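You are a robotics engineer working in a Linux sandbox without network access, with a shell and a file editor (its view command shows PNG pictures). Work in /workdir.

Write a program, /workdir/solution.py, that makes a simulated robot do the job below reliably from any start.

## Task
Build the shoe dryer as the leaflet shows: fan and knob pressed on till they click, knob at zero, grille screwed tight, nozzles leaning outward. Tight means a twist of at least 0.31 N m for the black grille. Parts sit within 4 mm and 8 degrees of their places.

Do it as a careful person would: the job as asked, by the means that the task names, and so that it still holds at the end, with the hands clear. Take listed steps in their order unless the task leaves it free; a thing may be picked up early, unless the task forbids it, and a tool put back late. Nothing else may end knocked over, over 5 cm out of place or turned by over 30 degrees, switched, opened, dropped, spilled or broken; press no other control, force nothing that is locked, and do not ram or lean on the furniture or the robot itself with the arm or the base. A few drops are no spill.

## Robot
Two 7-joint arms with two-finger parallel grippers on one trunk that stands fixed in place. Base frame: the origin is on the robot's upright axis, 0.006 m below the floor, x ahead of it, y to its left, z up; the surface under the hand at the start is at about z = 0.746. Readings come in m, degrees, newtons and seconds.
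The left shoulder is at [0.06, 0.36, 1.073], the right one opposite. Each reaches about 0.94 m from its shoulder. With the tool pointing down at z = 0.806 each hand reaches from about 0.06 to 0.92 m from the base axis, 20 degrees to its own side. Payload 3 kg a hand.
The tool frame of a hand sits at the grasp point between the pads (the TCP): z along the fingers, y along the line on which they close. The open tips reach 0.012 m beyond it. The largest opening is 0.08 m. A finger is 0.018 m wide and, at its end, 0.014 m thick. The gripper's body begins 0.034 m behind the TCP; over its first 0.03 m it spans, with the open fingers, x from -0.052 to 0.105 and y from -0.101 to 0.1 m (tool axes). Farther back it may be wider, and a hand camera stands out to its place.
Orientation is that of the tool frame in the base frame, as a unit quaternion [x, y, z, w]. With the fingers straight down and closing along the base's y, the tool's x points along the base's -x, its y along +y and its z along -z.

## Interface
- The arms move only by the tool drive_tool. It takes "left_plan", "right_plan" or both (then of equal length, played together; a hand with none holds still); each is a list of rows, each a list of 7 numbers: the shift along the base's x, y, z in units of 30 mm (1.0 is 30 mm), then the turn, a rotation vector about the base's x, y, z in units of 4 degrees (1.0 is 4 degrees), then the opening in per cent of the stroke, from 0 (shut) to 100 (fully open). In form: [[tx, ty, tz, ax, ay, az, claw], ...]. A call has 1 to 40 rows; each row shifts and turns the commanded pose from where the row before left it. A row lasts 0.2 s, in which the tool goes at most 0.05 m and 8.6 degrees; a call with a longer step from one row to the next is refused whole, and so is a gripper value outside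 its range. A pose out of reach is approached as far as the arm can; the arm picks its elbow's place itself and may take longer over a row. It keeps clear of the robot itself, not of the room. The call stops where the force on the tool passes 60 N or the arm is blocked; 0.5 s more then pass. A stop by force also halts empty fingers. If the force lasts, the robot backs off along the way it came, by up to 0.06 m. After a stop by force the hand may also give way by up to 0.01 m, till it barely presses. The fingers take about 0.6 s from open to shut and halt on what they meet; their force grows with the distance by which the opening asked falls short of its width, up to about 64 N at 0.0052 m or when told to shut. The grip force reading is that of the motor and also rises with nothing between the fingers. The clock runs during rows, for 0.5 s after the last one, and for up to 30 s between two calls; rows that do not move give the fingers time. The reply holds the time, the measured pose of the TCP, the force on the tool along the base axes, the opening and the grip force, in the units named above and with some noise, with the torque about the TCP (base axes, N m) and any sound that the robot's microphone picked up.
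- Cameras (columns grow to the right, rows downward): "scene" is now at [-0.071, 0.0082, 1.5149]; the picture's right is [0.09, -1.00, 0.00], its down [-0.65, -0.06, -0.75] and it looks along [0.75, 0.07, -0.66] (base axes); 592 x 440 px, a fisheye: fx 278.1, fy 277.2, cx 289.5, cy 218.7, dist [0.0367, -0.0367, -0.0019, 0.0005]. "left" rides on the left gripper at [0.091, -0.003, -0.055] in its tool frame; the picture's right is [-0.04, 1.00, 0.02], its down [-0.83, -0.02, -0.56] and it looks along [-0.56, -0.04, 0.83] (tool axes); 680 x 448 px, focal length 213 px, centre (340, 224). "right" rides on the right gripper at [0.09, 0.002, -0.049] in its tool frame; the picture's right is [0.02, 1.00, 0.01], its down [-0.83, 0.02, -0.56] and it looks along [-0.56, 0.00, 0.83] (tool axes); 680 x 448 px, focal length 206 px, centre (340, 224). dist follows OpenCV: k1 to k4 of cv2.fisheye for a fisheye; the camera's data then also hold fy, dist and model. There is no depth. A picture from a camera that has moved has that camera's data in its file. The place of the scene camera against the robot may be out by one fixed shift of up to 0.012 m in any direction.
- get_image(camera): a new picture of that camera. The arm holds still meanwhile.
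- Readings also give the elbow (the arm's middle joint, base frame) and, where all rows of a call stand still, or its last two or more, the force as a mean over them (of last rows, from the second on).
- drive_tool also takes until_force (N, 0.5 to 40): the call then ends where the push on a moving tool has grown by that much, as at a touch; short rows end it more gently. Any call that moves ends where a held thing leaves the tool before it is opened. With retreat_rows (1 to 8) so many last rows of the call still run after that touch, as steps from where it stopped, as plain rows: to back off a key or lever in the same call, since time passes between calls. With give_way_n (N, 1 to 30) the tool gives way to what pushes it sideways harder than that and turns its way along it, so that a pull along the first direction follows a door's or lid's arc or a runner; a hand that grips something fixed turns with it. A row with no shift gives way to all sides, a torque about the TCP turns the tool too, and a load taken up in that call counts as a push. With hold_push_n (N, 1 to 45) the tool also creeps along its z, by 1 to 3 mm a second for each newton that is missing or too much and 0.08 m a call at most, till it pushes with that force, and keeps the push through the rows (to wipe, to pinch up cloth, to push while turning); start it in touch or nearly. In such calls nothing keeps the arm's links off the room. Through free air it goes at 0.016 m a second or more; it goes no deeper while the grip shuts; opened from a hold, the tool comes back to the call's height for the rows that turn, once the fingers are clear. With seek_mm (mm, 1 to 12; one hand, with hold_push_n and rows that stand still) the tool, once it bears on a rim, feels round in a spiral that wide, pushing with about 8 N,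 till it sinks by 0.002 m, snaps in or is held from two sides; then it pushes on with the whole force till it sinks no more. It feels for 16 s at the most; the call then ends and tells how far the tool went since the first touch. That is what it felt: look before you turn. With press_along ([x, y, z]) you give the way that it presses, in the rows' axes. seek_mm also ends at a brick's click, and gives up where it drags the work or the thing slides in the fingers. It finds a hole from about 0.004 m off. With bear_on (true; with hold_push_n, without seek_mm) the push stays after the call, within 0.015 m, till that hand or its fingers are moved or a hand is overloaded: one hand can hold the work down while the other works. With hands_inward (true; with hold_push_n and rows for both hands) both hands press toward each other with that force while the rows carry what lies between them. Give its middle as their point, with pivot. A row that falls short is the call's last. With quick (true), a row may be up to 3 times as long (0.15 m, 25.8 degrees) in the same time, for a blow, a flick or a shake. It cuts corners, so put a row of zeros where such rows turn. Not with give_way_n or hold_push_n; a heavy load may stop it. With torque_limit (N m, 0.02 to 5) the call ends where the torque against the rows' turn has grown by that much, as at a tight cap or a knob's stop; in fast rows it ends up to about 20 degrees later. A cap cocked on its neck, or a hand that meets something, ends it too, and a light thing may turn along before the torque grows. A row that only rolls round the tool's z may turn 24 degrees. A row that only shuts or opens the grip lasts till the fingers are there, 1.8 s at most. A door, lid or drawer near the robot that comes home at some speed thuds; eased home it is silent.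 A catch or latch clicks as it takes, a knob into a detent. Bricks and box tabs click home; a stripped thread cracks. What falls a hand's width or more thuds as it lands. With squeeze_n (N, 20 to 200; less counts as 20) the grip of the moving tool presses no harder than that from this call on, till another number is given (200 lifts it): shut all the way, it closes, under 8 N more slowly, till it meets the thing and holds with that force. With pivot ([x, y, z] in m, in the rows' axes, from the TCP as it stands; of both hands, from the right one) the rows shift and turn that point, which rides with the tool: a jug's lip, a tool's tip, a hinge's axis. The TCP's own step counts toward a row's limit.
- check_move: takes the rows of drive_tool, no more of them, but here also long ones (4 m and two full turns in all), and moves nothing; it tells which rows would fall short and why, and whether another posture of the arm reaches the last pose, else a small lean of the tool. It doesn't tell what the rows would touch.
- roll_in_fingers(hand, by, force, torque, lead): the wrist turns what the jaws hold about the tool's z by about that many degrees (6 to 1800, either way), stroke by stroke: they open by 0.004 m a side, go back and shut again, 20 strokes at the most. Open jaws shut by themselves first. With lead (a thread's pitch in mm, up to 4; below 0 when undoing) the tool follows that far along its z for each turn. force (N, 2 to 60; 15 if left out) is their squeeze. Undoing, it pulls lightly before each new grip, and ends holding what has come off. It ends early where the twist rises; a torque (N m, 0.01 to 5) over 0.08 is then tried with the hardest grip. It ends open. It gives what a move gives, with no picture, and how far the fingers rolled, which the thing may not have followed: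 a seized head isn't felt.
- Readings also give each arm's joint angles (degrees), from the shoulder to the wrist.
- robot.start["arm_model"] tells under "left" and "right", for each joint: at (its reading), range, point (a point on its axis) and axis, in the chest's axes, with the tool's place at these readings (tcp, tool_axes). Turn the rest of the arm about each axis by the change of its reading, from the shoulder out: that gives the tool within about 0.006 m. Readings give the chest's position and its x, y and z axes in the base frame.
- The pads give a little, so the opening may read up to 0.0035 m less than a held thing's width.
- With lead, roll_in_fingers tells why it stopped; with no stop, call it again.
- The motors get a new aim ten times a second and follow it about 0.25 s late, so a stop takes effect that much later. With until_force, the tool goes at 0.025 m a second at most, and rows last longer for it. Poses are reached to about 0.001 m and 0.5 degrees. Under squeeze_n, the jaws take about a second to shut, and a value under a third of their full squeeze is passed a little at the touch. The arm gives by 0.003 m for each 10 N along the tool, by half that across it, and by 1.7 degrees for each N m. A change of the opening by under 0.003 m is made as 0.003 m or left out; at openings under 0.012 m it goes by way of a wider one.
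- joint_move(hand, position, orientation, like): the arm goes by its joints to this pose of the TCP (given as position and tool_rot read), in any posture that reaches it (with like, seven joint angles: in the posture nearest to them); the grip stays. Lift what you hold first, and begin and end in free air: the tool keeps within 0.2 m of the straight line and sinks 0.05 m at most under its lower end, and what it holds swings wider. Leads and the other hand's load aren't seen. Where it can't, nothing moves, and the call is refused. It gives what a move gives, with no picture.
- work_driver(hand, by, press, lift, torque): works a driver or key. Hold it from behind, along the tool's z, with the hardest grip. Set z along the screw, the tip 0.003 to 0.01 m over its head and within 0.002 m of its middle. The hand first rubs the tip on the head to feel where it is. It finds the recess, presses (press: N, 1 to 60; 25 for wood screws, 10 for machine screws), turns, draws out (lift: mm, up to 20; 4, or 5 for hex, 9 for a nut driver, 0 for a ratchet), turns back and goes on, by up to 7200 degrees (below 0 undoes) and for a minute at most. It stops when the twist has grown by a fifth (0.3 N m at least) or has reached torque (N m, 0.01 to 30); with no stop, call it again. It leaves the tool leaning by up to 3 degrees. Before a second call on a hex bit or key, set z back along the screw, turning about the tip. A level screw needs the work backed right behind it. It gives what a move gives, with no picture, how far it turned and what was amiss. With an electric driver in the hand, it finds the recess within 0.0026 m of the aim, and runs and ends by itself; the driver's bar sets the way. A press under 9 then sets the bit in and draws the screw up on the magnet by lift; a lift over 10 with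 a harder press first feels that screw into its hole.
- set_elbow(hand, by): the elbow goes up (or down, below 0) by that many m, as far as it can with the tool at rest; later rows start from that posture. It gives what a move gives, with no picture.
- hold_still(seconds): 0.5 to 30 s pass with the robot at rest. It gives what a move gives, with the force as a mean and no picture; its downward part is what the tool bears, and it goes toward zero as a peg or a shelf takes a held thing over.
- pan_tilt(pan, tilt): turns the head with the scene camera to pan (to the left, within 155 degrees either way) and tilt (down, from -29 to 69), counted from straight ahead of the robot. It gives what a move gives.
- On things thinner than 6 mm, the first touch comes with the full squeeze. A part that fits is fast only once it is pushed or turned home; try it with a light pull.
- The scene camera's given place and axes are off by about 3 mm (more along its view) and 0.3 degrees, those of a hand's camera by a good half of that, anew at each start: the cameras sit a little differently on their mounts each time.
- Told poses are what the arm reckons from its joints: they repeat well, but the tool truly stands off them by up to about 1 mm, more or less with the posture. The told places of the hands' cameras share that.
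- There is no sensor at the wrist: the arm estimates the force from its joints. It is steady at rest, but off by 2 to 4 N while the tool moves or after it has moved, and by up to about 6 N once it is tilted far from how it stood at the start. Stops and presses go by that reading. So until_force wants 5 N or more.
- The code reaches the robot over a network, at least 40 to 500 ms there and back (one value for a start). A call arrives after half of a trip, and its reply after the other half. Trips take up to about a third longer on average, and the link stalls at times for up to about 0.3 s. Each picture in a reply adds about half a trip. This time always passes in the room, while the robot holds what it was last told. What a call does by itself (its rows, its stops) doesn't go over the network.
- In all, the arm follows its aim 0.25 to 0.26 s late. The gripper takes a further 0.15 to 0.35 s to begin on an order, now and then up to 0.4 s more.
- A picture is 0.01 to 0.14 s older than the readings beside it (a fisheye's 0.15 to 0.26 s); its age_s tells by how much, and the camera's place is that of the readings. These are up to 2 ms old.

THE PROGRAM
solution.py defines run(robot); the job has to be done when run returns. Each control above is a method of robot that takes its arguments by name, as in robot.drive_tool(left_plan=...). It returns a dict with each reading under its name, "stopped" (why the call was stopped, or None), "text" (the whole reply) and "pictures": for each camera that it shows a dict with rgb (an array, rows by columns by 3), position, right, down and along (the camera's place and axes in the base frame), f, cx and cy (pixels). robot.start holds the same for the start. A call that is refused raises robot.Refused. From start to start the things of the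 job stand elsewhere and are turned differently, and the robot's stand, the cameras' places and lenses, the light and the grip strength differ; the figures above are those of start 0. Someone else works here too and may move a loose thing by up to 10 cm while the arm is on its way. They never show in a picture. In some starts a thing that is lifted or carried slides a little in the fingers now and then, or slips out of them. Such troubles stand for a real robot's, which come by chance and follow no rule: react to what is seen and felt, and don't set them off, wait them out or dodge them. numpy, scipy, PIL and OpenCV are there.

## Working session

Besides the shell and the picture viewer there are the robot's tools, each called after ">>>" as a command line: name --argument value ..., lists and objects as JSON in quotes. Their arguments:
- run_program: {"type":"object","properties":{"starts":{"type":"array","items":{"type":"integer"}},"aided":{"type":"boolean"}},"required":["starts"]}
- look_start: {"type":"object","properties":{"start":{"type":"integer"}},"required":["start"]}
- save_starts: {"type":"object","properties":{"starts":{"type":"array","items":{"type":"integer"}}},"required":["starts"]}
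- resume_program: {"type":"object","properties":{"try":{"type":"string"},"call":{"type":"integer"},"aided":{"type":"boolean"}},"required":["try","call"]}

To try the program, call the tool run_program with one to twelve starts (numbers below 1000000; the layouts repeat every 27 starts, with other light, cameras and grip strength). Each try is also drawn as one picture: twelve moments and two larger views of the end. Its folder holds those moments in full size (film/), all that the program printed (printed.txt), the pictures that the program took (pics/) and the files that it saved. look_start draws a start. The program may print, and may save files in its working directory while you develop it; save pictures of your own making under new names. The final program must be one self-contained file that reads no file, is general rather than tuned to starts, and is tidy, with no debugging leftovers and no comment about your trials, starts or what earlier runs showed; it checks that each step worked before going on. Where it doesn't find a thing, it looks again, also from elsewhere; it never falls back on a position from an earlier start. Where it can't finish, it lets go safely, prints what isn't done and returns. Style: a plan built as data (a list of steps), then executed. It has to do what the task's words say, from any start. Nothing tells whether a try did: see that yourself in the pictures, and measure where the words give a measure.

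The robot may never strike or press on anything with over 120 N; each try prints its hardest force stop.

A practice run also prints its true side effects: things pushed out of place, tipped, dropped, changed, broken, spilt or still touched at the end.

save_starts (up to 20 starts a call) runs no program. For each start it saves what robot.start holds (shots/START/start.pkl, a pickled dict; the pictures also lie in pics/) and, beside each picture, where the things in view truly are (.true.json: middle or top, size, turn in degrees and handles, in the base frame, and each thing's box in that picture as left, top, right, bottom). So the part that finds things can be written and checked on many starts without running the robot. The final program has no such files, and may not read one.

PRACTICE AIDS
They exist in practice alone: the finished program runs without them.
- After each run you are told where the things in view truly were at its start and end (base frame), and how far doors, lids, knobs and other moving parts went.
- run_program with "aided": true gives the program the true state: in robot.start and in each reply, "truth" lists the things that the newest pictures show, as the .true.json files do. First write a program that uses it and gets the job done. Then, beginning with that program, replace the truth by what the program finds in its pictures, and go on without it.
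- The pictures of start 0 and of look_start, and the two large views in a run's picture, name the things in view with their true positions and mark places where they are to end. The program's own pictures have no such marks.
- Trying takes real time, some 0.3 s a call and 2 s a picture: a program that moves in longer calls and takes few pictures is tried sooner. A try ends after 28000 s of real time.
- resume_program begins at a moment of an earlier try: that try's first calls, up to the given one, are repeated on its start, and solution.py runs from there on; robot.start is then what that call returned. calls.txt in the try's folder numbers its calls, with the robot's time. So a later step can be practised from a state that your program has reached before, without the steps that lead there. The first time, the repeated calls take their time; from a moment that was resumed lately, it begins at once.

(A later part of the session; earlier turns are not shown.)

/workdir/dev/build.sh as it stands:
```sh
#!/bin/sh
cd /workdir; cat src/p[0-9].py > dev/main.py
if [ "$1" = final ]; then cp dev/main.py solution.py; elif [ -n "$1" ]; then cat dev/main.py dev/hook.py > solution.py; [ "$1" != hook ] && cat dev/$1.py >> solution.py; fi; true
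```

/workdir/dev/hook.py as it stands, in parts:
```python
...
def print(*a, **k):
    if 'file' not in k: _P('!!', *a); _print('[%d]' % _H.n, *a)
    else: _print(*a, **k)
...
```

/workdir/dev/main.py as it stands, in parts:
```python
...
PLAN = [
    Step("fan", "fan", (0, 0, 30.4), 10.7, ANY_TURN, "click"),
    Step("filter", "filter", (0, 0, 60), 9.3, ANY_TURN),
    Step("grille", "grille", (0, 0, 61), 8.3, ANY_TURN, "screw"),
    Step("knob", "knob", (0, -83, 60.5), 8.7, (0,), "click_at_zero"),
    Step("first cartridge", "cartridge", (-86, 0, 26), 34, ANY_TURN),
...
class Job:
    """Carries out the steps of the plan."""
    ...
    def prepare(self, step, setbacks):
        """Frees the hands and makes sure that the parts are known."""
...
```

>>> resume_program --try "063_start136" --call 204 --aided true

```text
start 136: the program ran to its end; ended at 345 s after 5 calls; force stops 0; side effects: the hand isn't clear of dryer grille; picture: runs/073_start136/film.png
truly, at the start (base frame, m): shoe dryer base middle [0.712, 0.096, 0.776], turned -96.0 degrees; short black duct middle [0.752, -0.175, 0.783], turned 138.0 degrees; teal nozzle middle [0.893, 0.447, 0.795], turned 79.0 degrees; short black duct middle [0.726, -0.101, 0.783], turned 34.0 degrees; teal nozzle middle [0.824, 0.502, 0.794], turned 38.0 degrees; long white duct middle [0.806, -0.097, 0.811], turned -168.0 degrees; teal nozzle middle [0.845, 0.313, 0.794], turned 151.0 degrees; long white duct middle [0.76, -0.309, 0.803], turned 166.0 degrees; teal nozzle middle [0.754, 0.371, 0.794], turned 102.0 degrees; yellow charcoal cartridge middle [0.84, -0.288, 0.762], turned -135.0 degrees; yellow charcoal cartridge middle [0.587, -0.238, 0.769], turned -96.0 degrees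; blue filter middle [0.633, 0.498, 0.754], turned 166.0 degrees; white fan wheel middle [0.625, -0.139, 0.758], turned -96.0 degrees; black grille middle [0.614, 0.368, 0.762], turned -109.0 degrees; orange timer knob middle [0.723, 0.437, 0.755], turned 88.0 degrees; nozzle board middle [0.76, 0.414, 0.749], turned -101.0 degrees
truly, at the end (base frame, m): shoe dryer base middle [0.712, 0.096, 0.776], turned -96.0 degrees; short black duct middle [0.752, -0.175, 0.783], turned 138.0 degrees; teal nozzle middle [0.893, 0.447, 0.795], turned 79.0 degrees; short black duct middle [0.726, -0.101, 0.783], turned 34.0 degrees; teal nozzle middle [0.824, 0.502, 0.794], turned 38.0 degrees; long white duct middle [0.806, -0.097, 0.811], turned -168.0 degrees; teal nozzle middle [0.845, 0.313, 0.794], turned 151.0 degrees; long white duct middle [0.76, -0.309, 0.803], turned 166.0 degrees; teal nozzle middle [0.754, 0.371, 0.794], turned 102.0 degrees; yellow charcoal cartridge middle [0.84, -0.288, 0.762], turned -135.0 degrees; yellow charcoal cartridge middle [0.587, -0.238, 0.769], turned -96.0 degrees; blue filter middle [0.712, 0.097, 0.801], turned 133.0 degrees; black grille middle [0.712, 0.096, 0.81], turned 94.0 degrees; orange timer knob middle [0.723, 0.437, 0.755], turned 88.0 degrees; duct board middle [0.695, -0.183, 0.748], turned -96.0 degrees; shoe dryer leaflet middle [1.022, 0.208, 0.871], turned -96.0 degrees
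start t341.6 [712.1  95.8 826.3] yaw 90.5 F [-0.8 -1.4  1.2] Tz 0.36 w 12.1 stopped in row 30  [('r base', array([712.,  96.]), -96.0), ('grille', array([712.,  96.]), 94.0)]
True
second t343.1 [712.2  95.7 826.2] yaw 89.8 F [-1.6 -0.1  2.5] Tz 0.46 w 12.3 stopped in row 3 ( [('r base', array([712.,  96.]), -96.0), ('grille', array([712.,  96.]), 94.0)]
open t345.1 [712.1  95.7 826.1] yaw 88.8 F [ 0.6 -0.7  0.8] Tz -0.1 w 21.3  [('r base', array([712.,  96.]), -96.0), ('grille', array([712.,  96.]), 94.0)]
```

```bash
cd /workdir && dev/build.sh final && diff solution_069.py solution.py; python3 -c "import ast;ast.parse(open('/workdir/solution.py').read())"; tail -8 solution.py
```

```text
1084c1084
<     def twist(self, hand, by):
---
>     def twist(self, hand, by, torque):
1087c1087
<         return "torque" in (self.play(hand, rows, hold_push_n=20, torque_limit=0.55) or "")
---
>         return "torque" in (self.play(hand, rows, hold_push_n=20, torque_limit=torque) or "")
1964c1964
<             tight = rig.twist(hand, min(room, 240)) and rig.twist(hand, 14)
---
>             tight = rig.twist(hand, min(room, 240), torque=0.55) and rig.twist(hand, 14, torque=0.35)


def run(robot):
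    job = Job(robot)
    job.run()
    job.withdraw()
    left = [step.name for step in PLAN if step.name not in job.done]
    print("Not done: " + ", ".join(left) if left else "The shoe dryer is built.")
```

>>> run_program --starts '[199,205,206,207,208,209,210,211,212,213,214,215]'

```text
start 199: the simulator could not run this start; take another

start 205: the simulator could not run this start; take another

start 206: the simulator could not run this start; take another

start 207: the simulator could not run this start; take another

start 208: the simulator could not run this start; take another

start 209: the simulator could not run this start; take another

start 210: the simulator could not run this start; take another

start 211: the simulator could not run this start; take another

start 212: the simulator could not run this start; take another

start 213: the simulator could not run this start; take another

start 214: the simulator could not run this start; take another

start 215: the simulator could not run this start; take another
```

```bash
cd /workdir; df -h /workdir /tmp | cat; free -m | cat; du -sh runs shots 2>/dev/null; ls runs | tail -5; ps aux --sort=-%cpu | head -5 | cut -c1-160; python3 -c "import solution; print('imports fine')"
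```

```text
Filesystem      Size  Used Avail Use% Mounted on
/dev/vda        252G   50G   32G  61% /
/dev/vda        252G   50G   32G  61% /
               total        used        free      shared  buff/cache   available
Mem:            3984         377        2754          13        1106        3607
Swap:              0           0           0
47G	runs
420M	shots
074_start211
074_start212
074_start213
074_start214
074_start215
USER       PID %CPU %MEM    VSZ   RSS TTY      STAT START   TIME COMMAND
root     21460  0.8  0.0      0     0 ?        I    13:48   2:01 [kdamond.0]
root         1  0.5  0.3  67560 15276 ?        S<Ll Jan04   9:47 /process_api --firecracker-init --addr 0.0.0.0:2024 --max-ws-buffer-size 32768 --block-local-co
root     23419  0.0  0.0      0     0 ?        I    16:30   0:03 [kworker/1:2-events]
imports fine
```

```bash
cd /workdir; ls -la runs/074_start211 runs/074_start199; rm -rf __pycache__
```

```text
runs/074_start199:
total 168
drwxr-xr-x   4 agent agent   4096 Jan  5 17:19 .
drwxr-xr-x 254 agent agent  12288 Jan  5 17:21 ..
drwxr-xr-x   2 agent agent  32768 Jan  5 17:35 .link
drwxr-xr-x   2 agent agent  12288 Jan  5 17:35 pics
-rw-r--r--   1 agent agent      0 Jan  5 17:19 printed.txt
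-rw-r--r--   1 agent agent 104036 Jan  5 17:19 solution.py

runs/074_start211:
total 148
drwxr-xr-x   4 agent agent   4096 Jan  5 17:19 .
drwxr-xr-x 254 agent agent  12288 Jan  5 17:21 ..
drwxr-xr-x   2 agent agent  20480 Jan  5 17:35 .link
drwxr-xr-x   2 agent agent   4096 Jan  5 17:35 pics
-rw-r--r--   1 agent agent      0 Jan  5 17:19 printed.txt
-rw-r--r--   1 agent agent 104036 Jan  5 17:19 solution.py
```

>>> run_program --starts '[216,217]'

```text
start 216: the program ran to its end; ended at 908 s after 605 calls; force stops 0; side effects: none; picture: runs/075_start216/film.png
truly, at the start (base frame, m): shoe dryer base middle [0.605, 0.126, 0.786], turned -1.0 degrees; short black duct middle [0.718, -0.31, 0.793], turned -126.0 degrees; teal nozzle middle [0.831, 0.438, 0.804], turned 87.0 degrees; short black duct middle [0.732, -0.187, 0.793], turned -42.0 degrees; teal nozzle middle [0.753, 0.442, 0.804], turned 87.0 degrees; long white duct middle [0.794, -0.222, 0.822], turned -140.0 degrees; teal nozzle middle [0.825, 0.323, 0.804], turned -93.0 degrees; long white duct middle [0.724, -0.1, 0.822], turned 145.0 degrees; teal nozzle middle [0.748, 0.327, 0.804], turned -93.0 degrees; yellow charcoal cartridge middle [0.754, -0.117, 0.778], turned -77.0 degrees; yellow charcoal cartridge middle [0.546, -0.256, 0.778], turned -95.0 degrees; blue filter middle [0.564, 0.471, 0.761], turned 45.0 degrees; white fan wheel middle [0.585, -0.151, 0.767], turned -95.0 degrees; black grille middle [0.513, 0.366, 0.767], turned 63.0 degrees; orange timer knob middle [0.685, 0.492, 0.762], turned 46.0 degrees; duct board middle [0.659, -0.197, 0.755], turned -95.0 degrees
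truly, at the end (base frame, m): shoe dryer base middle [0.604, 0.126, 0.786], turned -1.0 degrees; short black duct middle [0.687, 0.051, 0.843], turned -1.0 degrees; teal nozzle middle [0.508, 0.203, 0.972], turned 178.0 degrees; short black duct middle [0.52, 0.053, 0.843], turned -1.0 degrees; teal nozzle middle [0.703, 0.199, 0.972], turned -1.0 degrees; long white duct middle [0.521, 0.202, 0.873], turned 179.0 degrees; teal nozzle middle [0.506, 0.054, 0.913], turned 179.0 degrees; long white duct middle [0.689, 0.199, 0.873], turned -1.0 degrees; teal nozzle middle [0.701, 0.051, 0.913], turned -1.0 degrees; yellow charcoal cartridge middle [0.688, 0.125, 0.796], turned -136.0 degrees; yellow charcoal cartridge middle [0.52, 0.128, 0.797], turned -64.0 degrees; blue filter middle [0.605, 0.126, 0.812], turned 9.0 degrees; black grille middle [0.604, 0.126, 0.821], turned -63.0 degrees; orange timer knob middle [0.603, 0.045, 0.813], turned -3.0 degrees
second cartridge: the cartridge is not where it was
The shoe dryer is built.

start 217: the program ran to its end; ended at 1008 s after 740 calls; force stops 0; side effects: none; picture: runs/075_start217/film.png
truly, at the start (base frame, m): shoe dryer base middle [0.712, 0.096, 0.776], turned -96.0 degrees; short black duct middle [0.751, -0.176, 0.783], turned 138.0 degrees; teal nozzle middle [0.893, 0.447, 0.795], turned 79.0 degrees; short black duct middle [0.726, -0.101, 0.783], turned 34.0 degrees; teal nozzle middle [0.824, 0.502, 0.794], turned 38.0 degrees; long white duct middle [0.806, -0.097, 0.811], turned -168.0 degrees; teal nozzle middle [0.845, 0.313, 0.794], turned 151.0 degrees; long white duct middle [0.76, -0.309, 0.803], turned 166.0 degrees; teal nozzle middle [0.754, 0.371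, 0.794], turned 102.0 degrees; yellow charcoal cartridge middle [0.84, -0.288, 0.762], turned -135.0 degrees; yellow charcoal cartridge middle [0.587, -0.238, 0.769], turned -96.0 degrees; blue filter middle [0.634, 0.498, 0.754], turned 166.0 degrees; white fan wheel middle [0.625, -0.139, 0.758], turned -96.0 degrees; black grille middle [0.614, 0.368, 0.762], turned -109.0 degrees; orange timer knob middle [0.723, 0.437, 0.755], turned 87.0 degrees; duct board middle [0.695, -0.184, 0.748], turned -96.0 degrees
truly, at the end (base frame, m): shoe dryer base middle [0.712, 0.096, 0.776], turned -96.0 degrees; short black duct middle [0.751, -0.176, 0.783], turned 138.0 degrees; teal nozzle middle [0.893, 0.447, 0.795], turned 79.0 degrees; short black duct middle [0.726, -0.101, 0.783], turned 34.0 degrees; teal nozzle middle [0.824, 0.502, 0.794], turned 38.0 degrees; long white duct middle [0.806, -0.097, 0.811], turned -168.0 degrees; teal nozzle middle [0.845, 0.313, 0.794], turned 151.0 degrees; long white duct middle [0.76, -0.309, 0.803], turned 166.0 degrees; teal nozzle middle [0.754, 0.371, 0.794], turned 102.0 degrees; yellow charcoal cartridge middle [0.84, -0.288, 0.762], turned -135.0 degrees; yellow charcoal cartridge middle [0.587, -0.238, 0.769], turned -96.0 degrees; blue filter middle [0.634, 0.498, 0.754], turned 166.0 degrees; white fan wheel middle [0.625, -0.139, 0.758], turned -96.0 degrees; black grille middle [0.614, 0.368, 0.762], turned -109.0 degrees; orange timer knob middle [0.723, 0.437, 0.755], turned 87.0 degrees
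fan: the pictures do not agree on the base
fan: the pictures do not agree on the base
fan: the pictures do not agree on the base
fan: the pictures do not agree on the base
fan: the pictures do not agree on the base
fan: the pictures do not agree on the base
fan: the pictures do not agree on the base
fan: the pictures do not agree on the base
fan: the pictures do not agree on the base
fan: the pictures do not agree on the base
fan: the pictures do not agree on the base
fan: the pictures do not agree on the base
Not done: fan, filter, grille, knob, first cartridge, second cartridge, first long duct, second long duct, first high nozzle, second high nozzle, first short duct, second short duct, first low nozzle, second low nozzle
```

```bash
cd /workdir; ls runs/075_start217/pics/*.png | head -20 | xargs -n1 basename | tr '\n' ' '; python3 - <<'E'
import cv2,numpy as np,glob
fs=sorted(glob.glob('/workdir/runs/075_start217/pics/*.png'))[2:17]
ims=[]
for f in fs:
    im=cv2.resize(cv2.imread(f),(476,314)); cv2.putText(im,f.split('/')[-1][:-4],(5,20),0,0.6,(0,255,255),2); ims.append(im)
while len(ims)%4: ims.append(ims[0]*0)
cv2.imwrite('/workdir/view/s217.png',np.vstack([np.hstack(ims[i:i+4]) for i in range(0,len(ims),4)]))
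E
```

```text
000_left.png 000_right.png 000_scene.png 007_left.png 008_right.png 017_left.png 021_left.png 026_left.png 029_left.png 033_left.png 036_left.png 049_right.png 052_right.png 055_right.png 060_right.png 064_right.png 067_right.png 082_left.png 083_right.png 092_left.png 
```

View /workdir/view/s217.png

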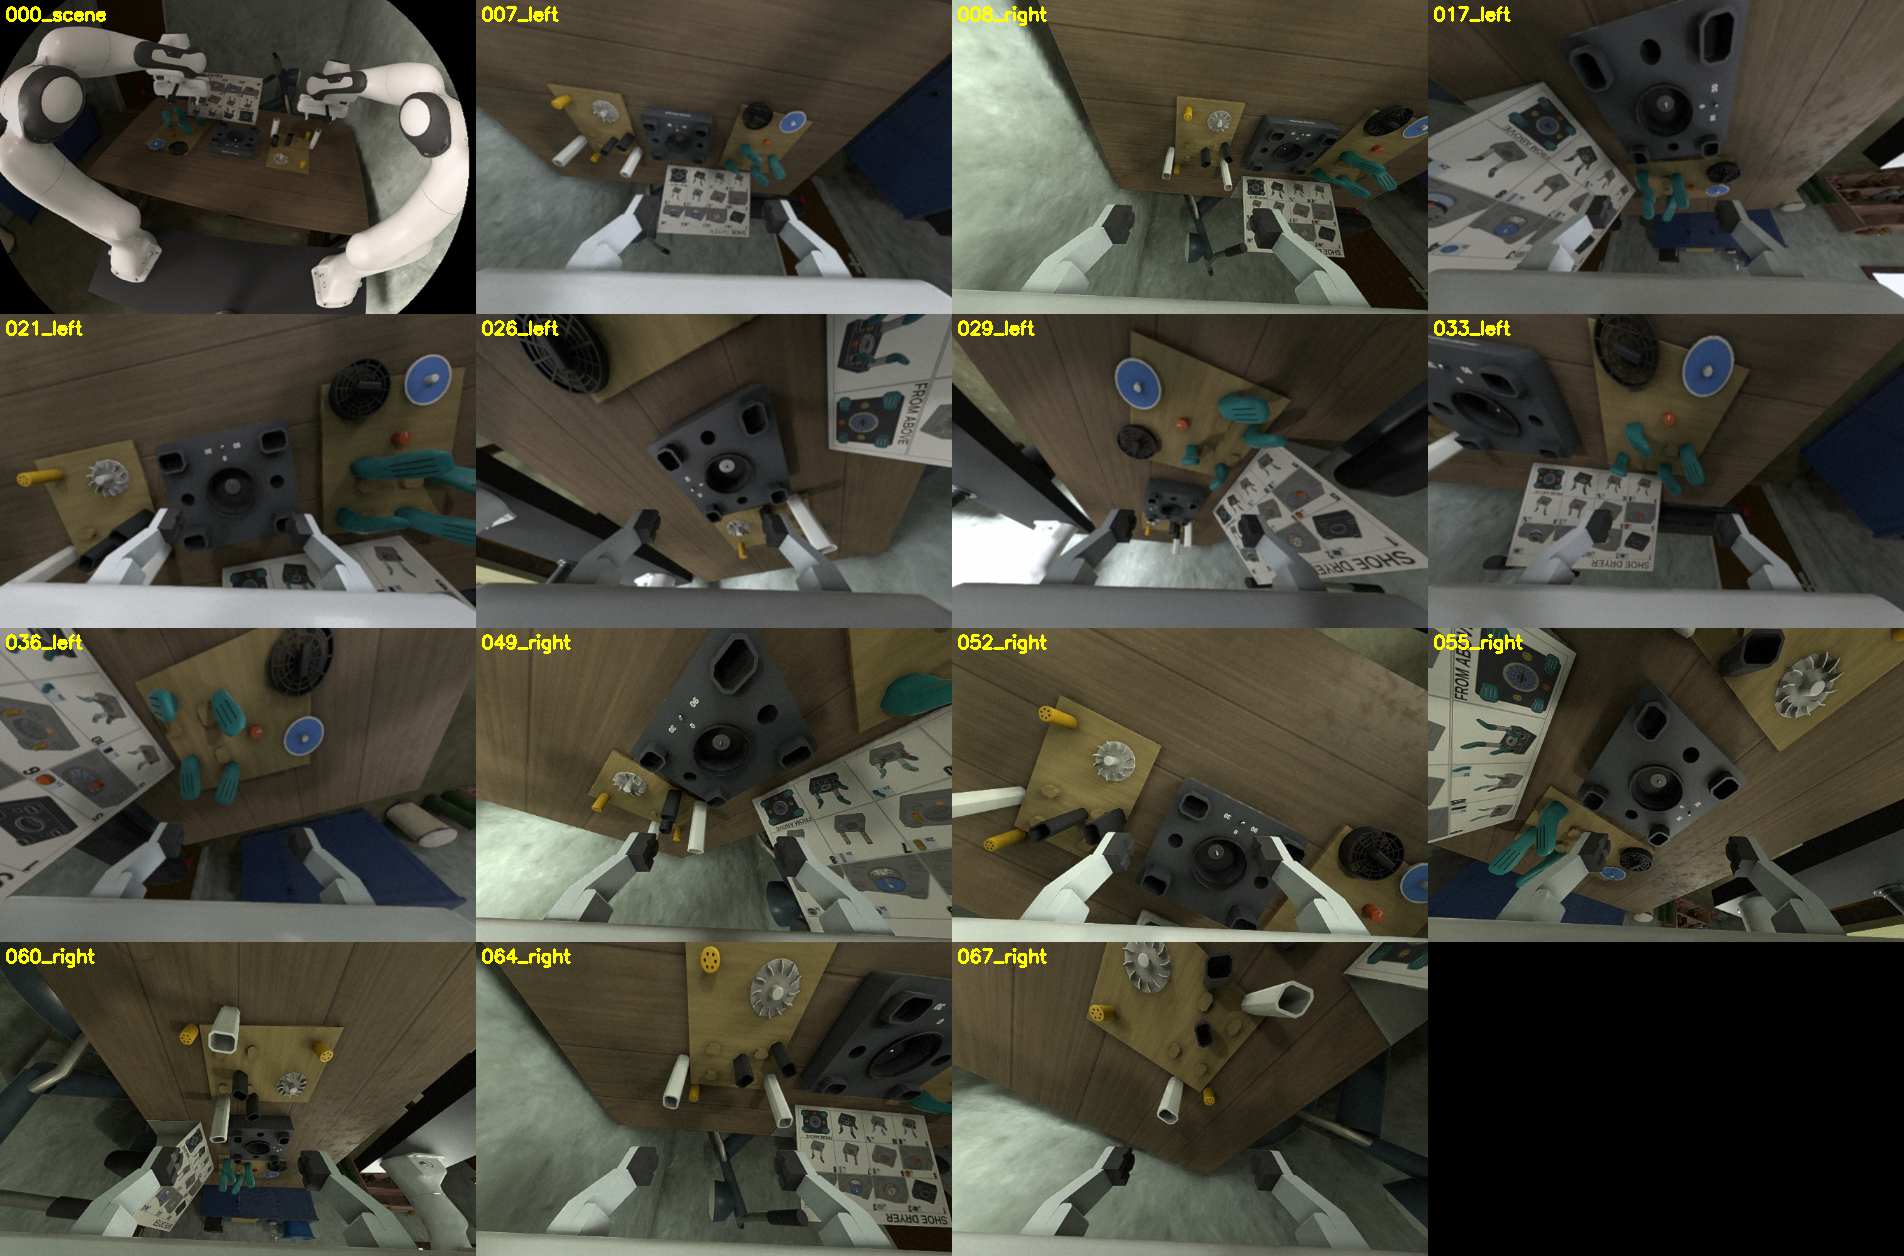

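```bash
cd /workdir; cat src/p2.py; cat dev/rp.py
```

```text
# -------------------------------------------------------------------------------------------------------- vision

HANDS = ("left", "right")


def tool_pose(reading, hand):
    turned = Rotation.from_quat(reading[hand + "_tool_rot"]).as_rotvec(degrees=True)
    return frame([*np.multiply(reading[hand + "_position"], 1000), *turned])


def gripper_faces(opening):
    """The fingers and the gripper's body in the tool frame, a little oversize: what they hide from a camera."""
    finger = loft([oblong(-13, 13, 8, 29, -38), oblong(-12, 12, 12, 28, -20), oblong(-11, 11, 4, 18, -8),
                   oblong(-11, 11, 1.5, 18, -7), oblong(-11, 11, 1.5, 16, 14)]) + (0, opening / 2, 0)
    return np.concatenate([finger, finger * (-1, -1, 1), block(-21, 21, -102, 102, -70, -33)])


def ramp(value, start, end):
    return np.clip((value - start) / (end - start), 0, 1)


def closed(image, size):
    return cv2.morphologyEx(image, cv2.MORPH_CLOSE, np.ones((size, size)))


class View:
    """A picture of a hand camera. mounts holds for each camera how it truly sits against its told place."""

    def __init__(self, hand, picture, reading, mounts):
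        self.hand, self.mounts, self.rgb = hand, mounts, np.asarray(picture["rgb"])
        axes = Rotation.from_matrix(np.transpose([picture[key] for key in ("right", "down", "along")]))
        self.told = frame([*np.multiply(picture["position"], 1000), *axes.as_rotvec(degrees=True)])
        self.focus, self.centre = picture["f"], np.array([picture["cx"], picture["cy"]]) - 0.5
        self.light = cv2.GaussianBlur((self.rgb.astype(np.float32) / 255) ** 2.2, (0, 0), 0.6)
        self.tool, self.opening = tool_pose(reading, hand), reading[hand + "_gripper_width"] * 1000
        self.grippers = np.concatenate([moved(tool_pose(reading, h), gripper_faces(reading[h + "_gripper_width"] * 1000))
                                        for h in HANDS])

    @property
    def inward(self):
        """From the base frame to the camera's."""
        return inv(self.told @ self.mounts[self.hand])

    def pixel(self, points):
        return self.centre + self.focus * points[..., :2] / np.maximum(points[..., 2:], 0.1)

    def shows(self, points):
        return (abs(self.pixel(points) - self.centre) < self.centre - 4).all(-1) & (points[..., 2] > 15)

    def sample(self, image, points):
        column, row = np.moveaxis(np.clip(self.pixel(points) + 0.5, 0, 2 * self.centre).astype(int), -1, 0)
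        return image[row, column]

    def visible(self, points, things):
        """Which of these points in the camera's frame neither the things nor the grippers hide."""
        seen = self.shows(points)
        if seen.any():
            faces = moved(self.inward, np.concatenate([self.grippers] + [moved(t.pose, t.shape.faces) for t in things]))
            spots, corners = self.pixel(points[seen]), self.pixel(faces)
            faces = faces[((corners.max(1) >= spots.min(0)) & (corners.min(1) <= spots.max(0))).all(1)]
            cones = inv(faces[np.linalg.det(faces) < -1e-3]).astype(np.float32)
            rays = (points[seen] * (1 - 1.2 / norm(points[seen], axis=1, keepdims=True))).astype(np.float32)
            a, b, c = (rays @ cones[:, :, k].T for k in range(3))
            seen[seen] = ~((a > 0) & (b > 0) & (c > 0) & (a + b + c > 1)).any(1)
        return seen

    def covered(self, things):
        """The pixels that these things and the grippers take up."""
        mask = np.zeros(self.rgb.shape[:2], np.uint8)
        inward = self.inward
        for points in [*moved(inward, self.grippers), *(moved(inward @ t.pose, t.shape.corners) for t in things)]:
            if (points[:, 2] > 5).sum() > 2:
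                cv2.fillConvexPoly(mask, cv2.convexHull(self.pixel(points[points[:, 2] > 5]).round().astype(np.int32)), 1)
        return cv2.dilate(mask, np.ones((3, 3))) > 0

    @cached_property
    def grain(self):
        shade = np.log(self.light.mean(2) + 0.002)
        return np.clip(cv2.GaussianBlur(shade, (0, 0), 1) - cv2.GaussianBlur(shade, (0, 0), 2.5), -0.012, 0.012)

    @cached_property
    def colours(self):
        """How well each pixel has each colour, with the fingers as white and the wood as the measure of brightness."""
        image = np.log(cv2.GaussianBlur(self.rgb.astype(np.float32), (0, 0), 0.8) + 6)
        fingers = lattice(9, np.outer((-1, 1), self.opening / 2 + np.arange(17, 23)).ravel(), range(-28, -16))
        white = np.median(self.sample(image, moved(self.inward @ self.tool, fingers)), 0)
        red, green, blue = np.moveaxis(image - white, -1, 0)
        warm = red - blue
        wood = warm >= np.clip(0.12, *np.percentile(warm, (45, 85)))
        tint = max(0.12, np.median(warm[wood]))
        dark, pale = red - np.median(red[wood]), blue - np.median(blue[wood])
        plain = ramp(warm, 0.8 * tint + 0.02, 0.45 * tint + 0.02) * ramp(green - red, 0.25, 0.12)
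        sunk = red - closed(red, 45)
        black = ramp(dark + 1.5 * sunk - 0.6 * plain, -0.7, -1.4) * ramp(green - red, 0.3, 0.15)
        printed = ramp(cv2.morphologyEx(green, cv2.MORPH_GRADIENT, np.ones((13, 13))), 0.2, 0.4)
        reddish = red - green - 0.1 * (green - blue)
        return {"teal": ramp(green - red, 0.15, 0.35) * ramp(blue - green - 0.5 * (green - red), 0.05, -0.05),
                "blue": ramp(blue - green, 0.08, 0.18) * ramp(blue - red, 0.2, 0.35),
                "orange": ramp(reddish, 0.28, 0.45),
                "yellow": ramp(warm - tint, 0.25, 0.55) * ramp(reddish, 0.45, 0.3),
                "white": plain * ramp(pale, -0.3, 0.05),
                "paper": closed(plain * printed * ramp(pale, -0.1, 0.25), 21),
                "grey": plain * ramp(dark, -0.1, -0.35),
                "black": closed(black, 5)}


class Outline:
    """Points along the visible edges of a thing, and the edges that the picture has across each of them."""

    def __init__(self, thing, view, others, reach):
        shape, self.view = thing.shape, view
        pose = view.inward @ thing.pose
        ends = moved(pose, shape.edges)
        facing = np.einsum("ekj,ej->ek", shape.flanks @ pose[:3, :3].T, ends[:, 0]) < 0
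        ends = ends[((facing[:, 0] != facing[:, 1]) | (shape.sharp & facing[:, 0])) & (ends[..., 2] > 15).all(1)]
        runs = view.pixel(ends[:, 1]) - view.pixel(ends[:, 0])
        lengths = np.clip(norm(runs, axis=1), 1e-9, 600)
        marks = np.arange(1, lengths.sum() - 1, max(2.5, lengths.sum() / 1500))
        edge = np.searchsorted(np.cumsum(lengths), marks)
        left = ((np.cumsum(lengths)[edge] - marks) / lengths[edge])[:, None]
        points = ends[edge, 0] * left + ends[edge, 1] * (1 - left)
        seen = np.flatnonzero(view.visible(points, [thing, *others]))
        seen = seen[np.unique(view.pixel(points[seen]) // 2 @ (1, 1000), return_index=True)[1]]  # each spot counts once
        self.points, along = points[seen], runs[edge[seen]]
        if not len(self.points):
            return
        along /= norm(along, axis=1, keepdims=True)
        across = along[:, ::-1] * (1, -1)
        depth = self.points[:, 2:]
        self.slope = np.hstack([across, -(across * self.points[:, :2]).sum(1, keepdims=True) / depth]) * view.focus / depth
        self.zoom = view.focus / np.median(depth)
        self.reach = int(np.clip(reach * self.zoom + 3, 4, 40))
        steps = np.arange(-self.reach - 1, self.reach + 1.1, 0.5)
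        lines = view.pixel(self.points)[:, None] + across[:, None] * steps[:, None]
        strips = [cv2.remap(view.light, (lines + k * along[:, None]).astype(np.float32), None, cv2.INTER_CUBIC,
                            borderMode=cv2.BORDER_REPLICATE) for k in (-1, 0, 1)]
        light = sum(strips) / 3
        rise = norm(light[:, 2:] - light[:, :-2], axis=2)
        before, here, after = rise[:, :-2], rise[:, 1:-1], rise[:, 2:]
        peak = (here >= before) & (here > after)
        askew = norm(strips[2] - strips[0], axis=2)[:, 2:-2] / 2
        contrast = (here - askew) / (abs(light[:, 2:-2]).mean(2) + 0.0015) ** 0.8
        self.strength = peak * np.sqrt(ramp(contrast, 0.037, 0.31))
        self.offset = steps[2:-2] + peak * 0.25 * (after - before) / np.maximum(2 * here - before - after, 1e-9)

    def motion(self, anchor):
        """Pixels that each point goes across its edge for each mm and degree of a change in the frame anchor."""
        to_anchor = inv(self.view.inward @ anchor)
        slope = self.slope @ to_anchor[:3, :3].T
        return np.hstack([slope, np.radians(np.cross(moved(to_anchor, self.points), slope))])

    def swelling(self, middle):
        """Pixels that each point goes across its edge as the thing grows about this middle."""
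        return (self.slope * (self.points - moved(self.view.inward, middle))).sum(1, keepdims=True)

    def pull(self, expected, blur):
        """For each point, the weight of the picture's edges near the expected offset and their mean offset."""
        weights = self.strength * np.exp(-0.5 * ((self.offset - expected[:, None]) / blur) ** 2)
        total = weights.sum(1) + 1e-9
        return total / (total + 0.3), (weights * self.offset).sum(1) / total

    def merit(self, expected, blur):
        """How much edge each column of expected offsets meets."""
        kernel = np.exp(-0.5 * (np.arange(-12, 13) / 2 / blur) ** 2)[None]
        response = np.minimum(cv2.filter2D(self.strength, -1, kernel, borderType=cv2.BORDER_CONSTANT), 1)
        response[:, [0, -1]] = 0
        index = np.clip(2 * (expected + self.reach) + 0.5, 0, response.shape[1] - 1).astype(int)
        return np.take_along_axis(response, index, 1).sum(0)


def outlines(thing, views, others, reach):
    found = [Outline(thing, view, others, reach) for view in views]
    return [outline for outline in found if len(outline.points) > 8]


def best_guess(lines, motions, spread):
    """The change within the spread that puts the outlines on the most edge, by a search that narrows down."""
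    guesses, count = np.zeros((1, 6)), sum(map(len, motions))
    for width, brood, blur in ((1, 1500, 1.6), (0.4, 40, 1.3), (0.2, 30, 1), (0.08, 30, 0.7)):
        guesses = np.concatenate([guesses, np.repeat(guesses, brood, 0)])
        guesses[len(guesses) // (brood + 1):] += RANDOM.normal(0, width * spread, (len(guesses) // (brood + 1) * brood, 6))
        merit = sum(line.merit(motion @ guesses.T, blur) for line, motion in zip(lines, motions)) / count
        guesses = guesses[np.argsort(0.002 * ((guesses / spread) ** 2).sum(1) - merit)[:12]]
    return guesses[0]


def least_squares(lines, motions, change, spread, prior, blurs):
    for blur in blurs:
        weights, offsets = np.hstack([line.pull(motion @ change, blur) for line, motion in zip(lines, motions)])
        rows = np.concatenate(motions)
        change = np.linalg.solve(rows.T * weights @ rows + np.diag(spread ** -2.0),
                                 rows.T @ (weights * offsets) + prior / spread ** 2)
    return change


def fit(thing, views, others, spread, anchor=None, search=True):
    """The thing with its edges laid on the pictures'. spread: how far it may be off, in the frame anchor."""
    anchor = shift(*thing.middle) if anchor is None else anchor
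    spread, total = np.maximum(spread, 1e-3), np.zeros(6)
    fitted = Thing(thing.shape, thing.pose)
    for wide in (search, False):
        reach = 2.5 * (spread[:3].max() + np.radians(spread[3:].max()) * thing.shape.radius / 2)
        lines = outlines(fitted, views, others, reach if wide else 1)
        if not lines:
            break
        motions = [line.motion(anchor) for line in lines]
        change = best_guess(lines, motions, spread) if wide else np.zeros(6)
        motions = [np.hstack([motion, line.swelling(fitted.middle)]) for line, motion in zip(lines, motions)]
        change = least_squares(lines, motions, np.append(change, 0), np.append(0.7 * spread, 0.3 / thing.shape.radius),
                               np.append(-total, 0), (1.2, 1, 0.8, 0.6, 0.5, 0.5))[:6]
        fitted.pose = anchor @ frame(change) @ inv(anchor) @ fitted.pose
        total += change
    return fitted


def likeness(thing, views, others, coloured=1):
    """From 0 to 1, how well the pictures show the thing; None where it is hidden. coloured: how much its colour counts."""
    lines = outlines(thing, views, others, 0)
    if sum(len(line.points) for line in lines) <= 0.3 * sum(len(line.points) for line in outlines(thing, views, [], 0)):
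        return None
    edges = np.concatenate([(line.strength * np.exp(-line.offset ** 2 / max(1, line.zoom))).max(1) for line in lines])
    colour = [[0.5]]
    for view in (line.view for line in lines if coloured):
        points = moved(view.inward @ thing.pose, thing.shape.skin[:400])
        colour.append(view.sample(view.colours[thing.shape.kind.colour], points[view.visible(points, [thing, *others])]))
    return edges.mean() * (1 - coloured * ramp(np.concatenate(colour).mean(), 0.5, 0.05))


def marking(thing, views, others):
    """How clearly the light and the dark marks of the thing are where they belong; 0 where they are hidden."""
    total, marks = 0, np.array(thing.shape.kind.marks) * thing.shape.scale
    for view in views:
        pose = view.inward @ thing.pose
        points = moved(pose, marks)
        seen = view.visible(points.reshape(-1, 3), [thing, *others]).reshape(marks.shape[:3])
        shown = seen.mean(2).min(1) > 0.5
        if shown.any():
            shade = np.log(view.sample(view.light[..., 1], points[shown]) + 0.002)
            light, dark = np.average(shade, 2, seen[shown]).T
            spot = points[seen].mean(0)
            squarely = max(0, abs(pose[:3, 2] @ spot) / norm(spot) - 0.2)
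            total += ((light - dark).max() - 0.12) * squarely * min(1, (250 / spot[2]) ** 2)
    return total


def ground_stays(part, before, after):
    """From 0 to 1, how clearly the wood grain around the part's foot is in the same place in both views."""
    ground = part.pose[:3, 3] * (1, 1, 0) + lattice(range(-60, 61), range(-60, 61), part.foot)
    old, new = (moved(view.inward, ground) for view in (before, after))
    bare = cv2.erode(np.uint8(~before.covered([part])), np.ones((13, 13))) > 0
    telling = (before.shows(old) & before.shows(new) & before.sample(bare, old) & before.sample(bare, new)
               & (norm(before.pixel(old) - before.pixel(new), axis=1) > 2))
    if telling.sum() < 500:
        return 0
    return max(0, np.corrcoef(before.sample(before.grain, old[telling]), after.sample(after.grain, new[telling]))[0, 1])


def twins(thing, turns):
    return [thing] + [Thing(thing.shape, thing.pose @ thing.shape.about_middle(turn(*vector))) for vector in turns]


def as_marked(thing, views, others, bias):
    """The thing, turned so that its marks are where the pictures show them."""
    turns = thing.shape.kind.told_apart
    thing = max(twins(thing, turns), key=lambda twin: marking(twin, views, others) + bias(twin)) if turns else thing
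    return fit(thing, views, others, (0.3, 0.3, 0.3, 0, 0, 6), thing.pose) if thing.shape.name == "knob" else thing


def calibrate(base, views, others):
    """The base with its true size and pose. Corrects the mounts of the cameras so that all views agree on it."""
    spread = np.array([3, 3, 3, 0.05, 0.05, 1, 0.03] + [2, 2, 3, 0.25, 0.25, 0.25] * 2)
    mounts = views[0].mounts
    for blurs in ((2.5, 2.5, 2, 2, 1.5, 1.5), (1.5, 1.2, 1, 1, 0.8, 0.8), (0.7, 0.6, 0.5, 0.5)):
        lines, motions = outlines(base, views, others, 5), []
        for line in lines:
            motion = np.zeros((len(line.points), 19))
            motion[:, :7] = np.hstack([line.motion(base.pose), line.swelling(base.pose[:3, 3])])
            first = 7 + 6 * HANDS.index(line.view.hand)
            motion[:, first:first + 6] = -line.motion(inv(line.view.inward))
            motions.append(motion)
        level = np.degrees(np.cross((0, 0, 1), base.pose[2, :3]))
        prior = np.concatenate([np.zeros(3), level, [0], *(way(mounts[hand], np.eye(4)) for hand in HANDS)])
        change = least_squares(lines, motions, np.zeros(19), spread, prior, blurs)
        base = Thing(Shape("base", base.shape.scale * (1 + change[6])), base.pose @ frame(change[:6]))
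        for hand, correction in zip(HANDS, change[7:].reshape(2, 6)):
            mounts[hand] = mounts[hand] @ frame(correction)
    return base


def sightings(shape, views, known, area, levels, tumbled=False):
    """Poses over the area and on one of the levels at which all views show the shape's colour, the best first."""
    plain = ("white", "paper", "grey", "black")
    confusing = [t for t in known if t.shape.kind.colour in (plain if shape.kind.colour in plain else shape.kind.colour)]
    evidence = []
    for view in views:
        colour = view.colours[shape.kind.colour]
        weight = np.where(view.covered(known), colour, 1) * ~view.covered(confusing)
        weight[[0, -1]] = weight[:, [0, -1]] = 0
        evidence.append(np.dstack([colour * weight, weight]))

    def filled(points):
        total = sum(view.sample(image, moved(view.inward, points.reshape(-1, 3))) for view, image in zip(views, evidence))
        return ((total[:, 0] / (total[:, 1] + 0.5)) ** 3).reshape(points.shape[:-1])

    def dropped(poses, level):
        poses[:, 2, 3] = level - (poses[:, 2, :3] @ shape.corners.T).min(1)
        return poses, filled(moved(poses, shape.core)).mean(1) - filled(moved(poses, shape.halo)).mean(1)

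    count, kept, brood = 1440, 24, 12
    seeds = lattice(*(np.arange(low, high, 7) for low, high in area), min(levels) + np.array([15, 40, 75]))
    chance = filled(seeds) ** 2 + 1e-12
    seeds = seeds[RANDOM.choice(len(seeds), count, p=chance / chance.sum())]
    rests = RANDOM.normal(0, 90, (count, 3)) if tumbled else np.resize(shape.kind.rests, (count, 3))
    poses = shift(*seeds.T) @ turn(z=shape.kind.swing * RANDOM.uniform(-1, 1, count)) @ turn(*rests.T) @ shift(*-shape.middle)
    level = RANDOM.choice(levels, count)
    poses, merit = dropped(poses, level)
    best = merit.reshape(-1, kept).argmax(0) * kept + np.arange(kept)
    poses, level = poses[best], np.repeat(level[best], brood)
    for width in (1, 1, 0.7, 0.5, 0.35, 0.25, 0.15):
        spread = width * np.array([shape.radius / 7, shape.radius / 7, 0, 20 * tumbled, 20 * tumbled, 25])
        changes = RANDOM.normal(0, spread, (kept, brood, 6))
        changes[:, 0] = 0
        middles = shift(*moved(poses, shape.middle[None]).T).swapaxes(0, 1)
        poses, merit = dropped((middles @ frame(changes) @ inv(middles) @ poses[:, None]).reshape(-1, 4, 4), level)
        best = merit.reshape(kept, brood).argmax(1) + brood * np.arange(kept)
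        poses, merit = poses[best], merit[best]
    found = []
    for k in np.argsort(-merit):
        body = moved(poses[k], shape.core)
        if merit[k] > max(0.03, 0.4 * merit.max()) and all(
                cKDTree(moved(t.pose, shape.skin[:1500])).query(body)[0].mean() > shape.radius / 12 for t in found):
            found.append(Thing(shape, poses[k]))
    return found


def slant(thing):
    """The turn that tips the thing into the nearest way in which it rests on a table."""
    ups = turn(*np.transpose(thing.shape.kind.rests))[:, 2, :3] @ thing.pose[:3, :3].T
    up = max((*ups, *-ups), key=lambda axis: axis[2])
    tip = np.cross(up, (0, 0, 1))
    return tip * angle(up, np.eye(3)[2]) / (norm(tip) + 1e-12)


def propped(thing):
    """Whether the thing leans on something, too far to rest like that on its own."""
    return norm(slant(thing)) > 11.5


def levelled(thing):
    """The thing tipped about its middle to rest flat, unless it is propped."""
    tip = slant(thing) * (not propped(thing))
    return Thing(thing.shape, shift(*thing.middle) @ turn(*tip) @ shift(*-thing.middle) @ thing.pose)


def recognise(guess, views, others, spread):
    """The best fit near a guess, of all the turns in which the thing looks alike, and its likeness."""
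    shape = guess.shape
    views = sorted((v for v in views if v.shows(moved(v.inward, guess.middle))[0]),
                   key=lambda v: norm(v.told[:3, 3] - guess.middle))[:5]
    others = [t for t in others if norm(t.middle - guess.middle) < t.shape.radius + shape.radius + 120]

    def best_of(things):
        return max(((likeness(thing, views, others) or 0, thing) for thing in things), key=lambda pair: pair[0])

    first = fit(guess, views, others, spread)
    thing = best_of([first] + [fit(twin, views, others, spread) for twin in twins(first, shape.kind.alike)])[1]
    thing = as_marked(thing, views, others, lambda twin: 0.2 * twin.pose[2, 2])
    score, thing = best_of([thing, fit(thing, views, others, np.divide(spread, 2))])
    flat_score, flat = best_of([fit(levelled(thing), views, others, (1, 1, 1, 0, 0, 3), search=False)])
    tipped = norm(way(thing.pose, flat.pose)[3:5]) > 3.5 and score > flat_score + 0.04
    return (0.85 * score, thing) if tipped else (max(score, flat_score), flat)
"""replay helpers: job=replay('014_10',snap,upto) runs the current code on recorded replies"""
import os; os.environ['OMP_NUM_THREADS']='1'; os.environ['OPENBLAS_NUM_THREADS']='1'
import sys,glob,time,pickle
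from sheet import *
exec(compile(open('/workdir/dev/main.py').read(),'/workdir/dev/main.py','exec'))
exec(open('/workdir/dev/hook.py').read().split("_lk = likeness")[0])
_s=open('/workdir/dev/hook.py').read(); exec(_s[_s.index('def _restore'):_s.index("_wrap(Job, 'prepare'")])
np.set_printoptions(precision=2)
def snap(x,n):
    d=rundir(x); k=max(k for k in (int(f.split('snap')[1][:-4]) for f in glob.glob(d+'/snap*.pkl')) if k<=n)
    j=_restore(f"{d}/snap{k}.pkl"); j.__dict__.setdefault("setbacks",dict.fromkeys(PLAN,0)); return j
def view(R,n,job):
    name,k,o,st=R[n]; v=View(k['camera'],o['pictures'][k['camera']],st,job.rig.mounts); v.truth=o.get('truth'); return v
def true_thing(v,shape,near):
    c=[x for x in v.truth if _tn(shape.name) in x['name']]; x=min(c,key=lambda x:norm(np.array(x['centre'])*1000-near))
    return Thing(shape,shift(*np.array(x['centre'])*1000)@turn(z=x['yaw'])@shift(*-shape.middle))
def draw(v,things,z=1,crop=None,size=300,others=None,pad=12):
    lo=np.zeros(2,int); m=gam(v.rgb,.7)
    if crop is not None:
        uv=v.pixel(moved(v.inward@crop.pose,crop.shape.corners)); lo=np.clip(uv.min(0)-pad,0,[650,420]).astype(int); hi=np.clip(uv.max(0)+pad,lo+20,[680,448]).astype(int)
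        m=m[lo[1]:hi[1],lo[0]:hi[0]]; z=size/max(hi-lo)
    m=cv2.resize(m,None,fx=z,fy=z,interpolation=cv2.INTER_CUBIC)
    for t in things:
        o=Outline(t,v,[x for x in (others or things) if x is not t],0)
        for q in (v.pixel(o.points)-lo+.5)*z-.5: cv2.circle(m,tuple(np.round(q).astype(int).tolist()),0 if z<2.5 else 1,(255,0,0) if t.shape.name!='knob' else (0,0,255),-1)
    return m
```

```bash
cd /workdir; sed -n '70,$p' dev/hook.py | cut -c1-260; cat dev/sheet.py | cut -c1-200 | head -30; cat > dev/onesurvey.py <<'E'
def _only(self):
    try: self.prepare(PLAN[0], 0)
    except Setback as s: print(s)
Job.run = _only
Job.withdraw = lambda self: None
E
dev/build.sh onesurvey
```

```text
    if r: _P('  ROUTE', r[0].shape.name, r[0].middle, *['%s %s g%d lean%.0f' % (m.action, m.hand, m.grip, angle((m.place @ self.grips[r[0].shape.name].poses[m.grip])[:3, 2], DOWN[:3, 2])) for m in r[1]])
_wrap(Job, 'route', None, _route)
_wrap(Job, 'follow_held', lambda s, *a, **k: s.held.pose.copy(), lambda s, r, c, *a, **k: _P('      held', s.held.shape.name, _H.prev and round(float(_H.prev), 2), _H.last and round(float(_H.last), 2), way(c, s.held.pose), _err(s.carried)))
_wrap(Scene, 'follow', lambda s, t, *a, **k: t.pose.copy(), lambda s, r, c, t, *a, **k: _P('      follow', t.shape.name, _H.last and round(float(_H.last), 2), way(c, t.pose), _err(t), '' if r else 'LOST'))
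_wrap(Scene, 'search', None, lambda s, r, c, shape, *a, **k: _P('      search', shape.name, r and (r.middle, _err(r))))
_wrap(Scene, 'survey', None, lambda s, r, c: _P('  SURVEY scale %.4f table %.1f' % (s.base.shape.scale, s.table), *[way(np.eye(4), m) for m in s.rig.mounts.values()], s.missing()))
_wrap(Job, 'gauge', None, lambda s, r, c, step, hand, part: _P('      gauge %.1f' % (part.foot - s.scene.seat(step)[2, 3])))
_wrap(Rig, 'lower', None, lambda s, r, c, *a, **k: _P('      short %.1f' % r))
_print = print
def print(*a, **k):
    if 'file' not in k: _P('!!', *a); _print('[%d]' % _H.n, *a)
    else: _print(*a, **k)
_run = run
def run(robot):
    if _H.resume:
        _H.n = int(_H.resume.split('snap')[1][:-4]); job = _restore(_H.resume); init = Job.__init__
        def again(self, r):
            init(self, r); fresh = self.__dict__.copy(); self.__dict__.update(job.__dict__)
            for part in ('rig', 'scene'):
                for key, v in fresh[part].__dict__.items(): getattr(self, part).__dict__.setdefault(key, v)
            self.rig.robot = r
        Job.__init__ = again
    _run(_Rec(robot))
    print('time', _H.t, 'cpu %.0f' % _tm.process_time())
_gs = ground_stays
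def ground_stays(*a):
    _H.gs = _gs(*a); return _H.gs
_wrap(Job, 'lifts_alone', None, lambda s, r, c, hand, *a: _P('      LOAD %.1f stays %.2f' % (s.rig.idle[hand][2] - _H.w[2], _H.gs), s.held.shape.name, 'free' if r else 'STUCK', 'foot %.1f' % (s.picked.foot - s.scene.table), [(x['name'][:3], round(1000 * (x['fo
_wrap(Rig, 'weigh', None, lambda s, r, *a: setattr(_H, 'w', r))
import sys,pickle,numpy as np,cv2
def sheet(ims,cols,out,labels=None):
    h=max(i.shape[0] for i in ims); w=max(i.shape[1] for i in ims)
    rows=(len(ims)+cols-1)//cols
    W=np.zeros((rows*h,cols*w,3),np.uint8)
    for k,m in enumerate(ims):
        if m.ndim==2: m=np.dstack([m]*3)
        y,x=k//cols*h,k%cols*w
        W[y:y+m.shape[0],x:x+m.shape[1]]=m
        if labels: cv2.putText(W,str(labels[k]),(x+3,y+14),0,.5,(255,255,0),1)
    cv2.imwrite('/workdir/view/'+out+'.png',W[...,::-1])
def up(m,s): return cv2.resize(m,None,fx=s,fy=s,interpolation=cv2.INTER_CUBIC)
def gam(m,g=.6): return (255*(m/255.)**g).astype(np.uint8)
def L(f): return pickle.load(open(f,'rb'))
def rundir(x):
    import glob
    return sorted(glob.glob('/workdir/runs/'+x.replace('_','_start')))[-1]
def records(x,upto=1e9):
    f=open(rundir(x)+'/rec.pkl','rb'); out={}; state={}
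    while 1:
        try: n,name,k,o=pickle.load(f)
        except Exception: break
        if n>upto: break
        if isinstance(o,dict): state={**state,**o}
        out[n]=(name,k,o,state)
    return out
```

>>> run_program --starts '[217]' --aided true

```text
start 217: the program ran to its end; ended at 73 s after 56 calls; force stops 0; side effects: none; picture: runs/076_start217/film.png
truly, at the start (base frame, m): shoe dryer base middle [0.712, 0.096, 0.776], turned -96.0 degrees; short black duct middle [0.751, -0.176, 0.783], turned 138.0 degrees; teal nozzle middle [0.893, 0.447, 0.795], turned 79.0 degrees; short black duct middle [0.726, -0.101, 0.783], turned 34.0 degrees; teal nozzle middle [0.824, 0.502, 0.794], turned 38.0 degrees; long white duct middle [0.806, -0.097, 0.811], turned -168.0 degrees; teal nozzle middle [0.845, 0.313, 0.794], turned 151.0 degrees; long white duct middle [0.76, -0.309, 0.803], turned 166.0 degrees; teal nozzle middle [0.754, 0.371, 0.794], turned 102.0 degrees; yellow charcoal cartridge middle [0.84, -0.288, 0.762], turned -135.0 degrees; yellow charcoal cartridge middle [0.587, -0.238, 0.769], turned -96.0 degrees; blue filter middle [0.634, 0.498, 0.754], turned 166.0 degrees; white fan wheel middle [0.625, -0.139, 0.758], turned -96.0 degrees; black grille middle [0.614, 0.368, 0.762], turned -109.0 degrees; orange timer knob middle [0.723, 0.437, 0.755], turned 87.0 degrees; duct board middle [0.695, -0.184, 0.748], turned -96.0 degrees
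truly, at the end (base frame, m): shoe dryer base middle [0.712, 0.096, 0.776], turned -96.0 degrees; short black duct middle [0.751, -0.176, 0.783], turned 138.0 degrees; teal nozzle middle [0.893, 0.447, 0.795], turned 79.0 degrees; short black duct middle [0.726, -0.101, 0.783], turned 34.0 degrees; teal nozzle middle [0.824, 0.502, 0.794], turned 38.0 degrees; long white duct middle [0.806, -0.097, 0.811], turned -168.0 degrees; teal nozzle middle [0.845, 0.313, 0.794], turned 151.0 degrees; long white duct middle [0.76, -0.309, 0.803], turned 166.0 degrees; teal nozzle middle [0.754, 0.371, 0.794], turned 102.0 degrees; yellow charcoal cartridge middle [0.84, -0.288, 0.762], turned -135.0 degrees; yellow charcoal cartridge middle [0.587, -0.238, 0.769], turned -96.0 degrees; blue filter middle [0.634, 0.498, 0.754], turned 166.0 degrees; white fan wheel middle [0.625, -0.139, 0.758], turned -96.0 degrees; black grille middle [0.614, 0.368, 0.762], turned -109.0 degrees; orange timer knob middle [0.723, 0.437, 0.755], turned 87.0 degrees; duct board middle [0.695, -0.184, 0.748], turned -96.0 degrees
[56] the pictures do not agree on the base
[56] Not done: fan, filter, grille, knob, first cartridge, second cartridge, first long duct, second long duct, first high nozzle, second high nozzle, first short duct, second short duct, first low nozzle, second low nozzle
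[56] time 73.3 cpu 5
```

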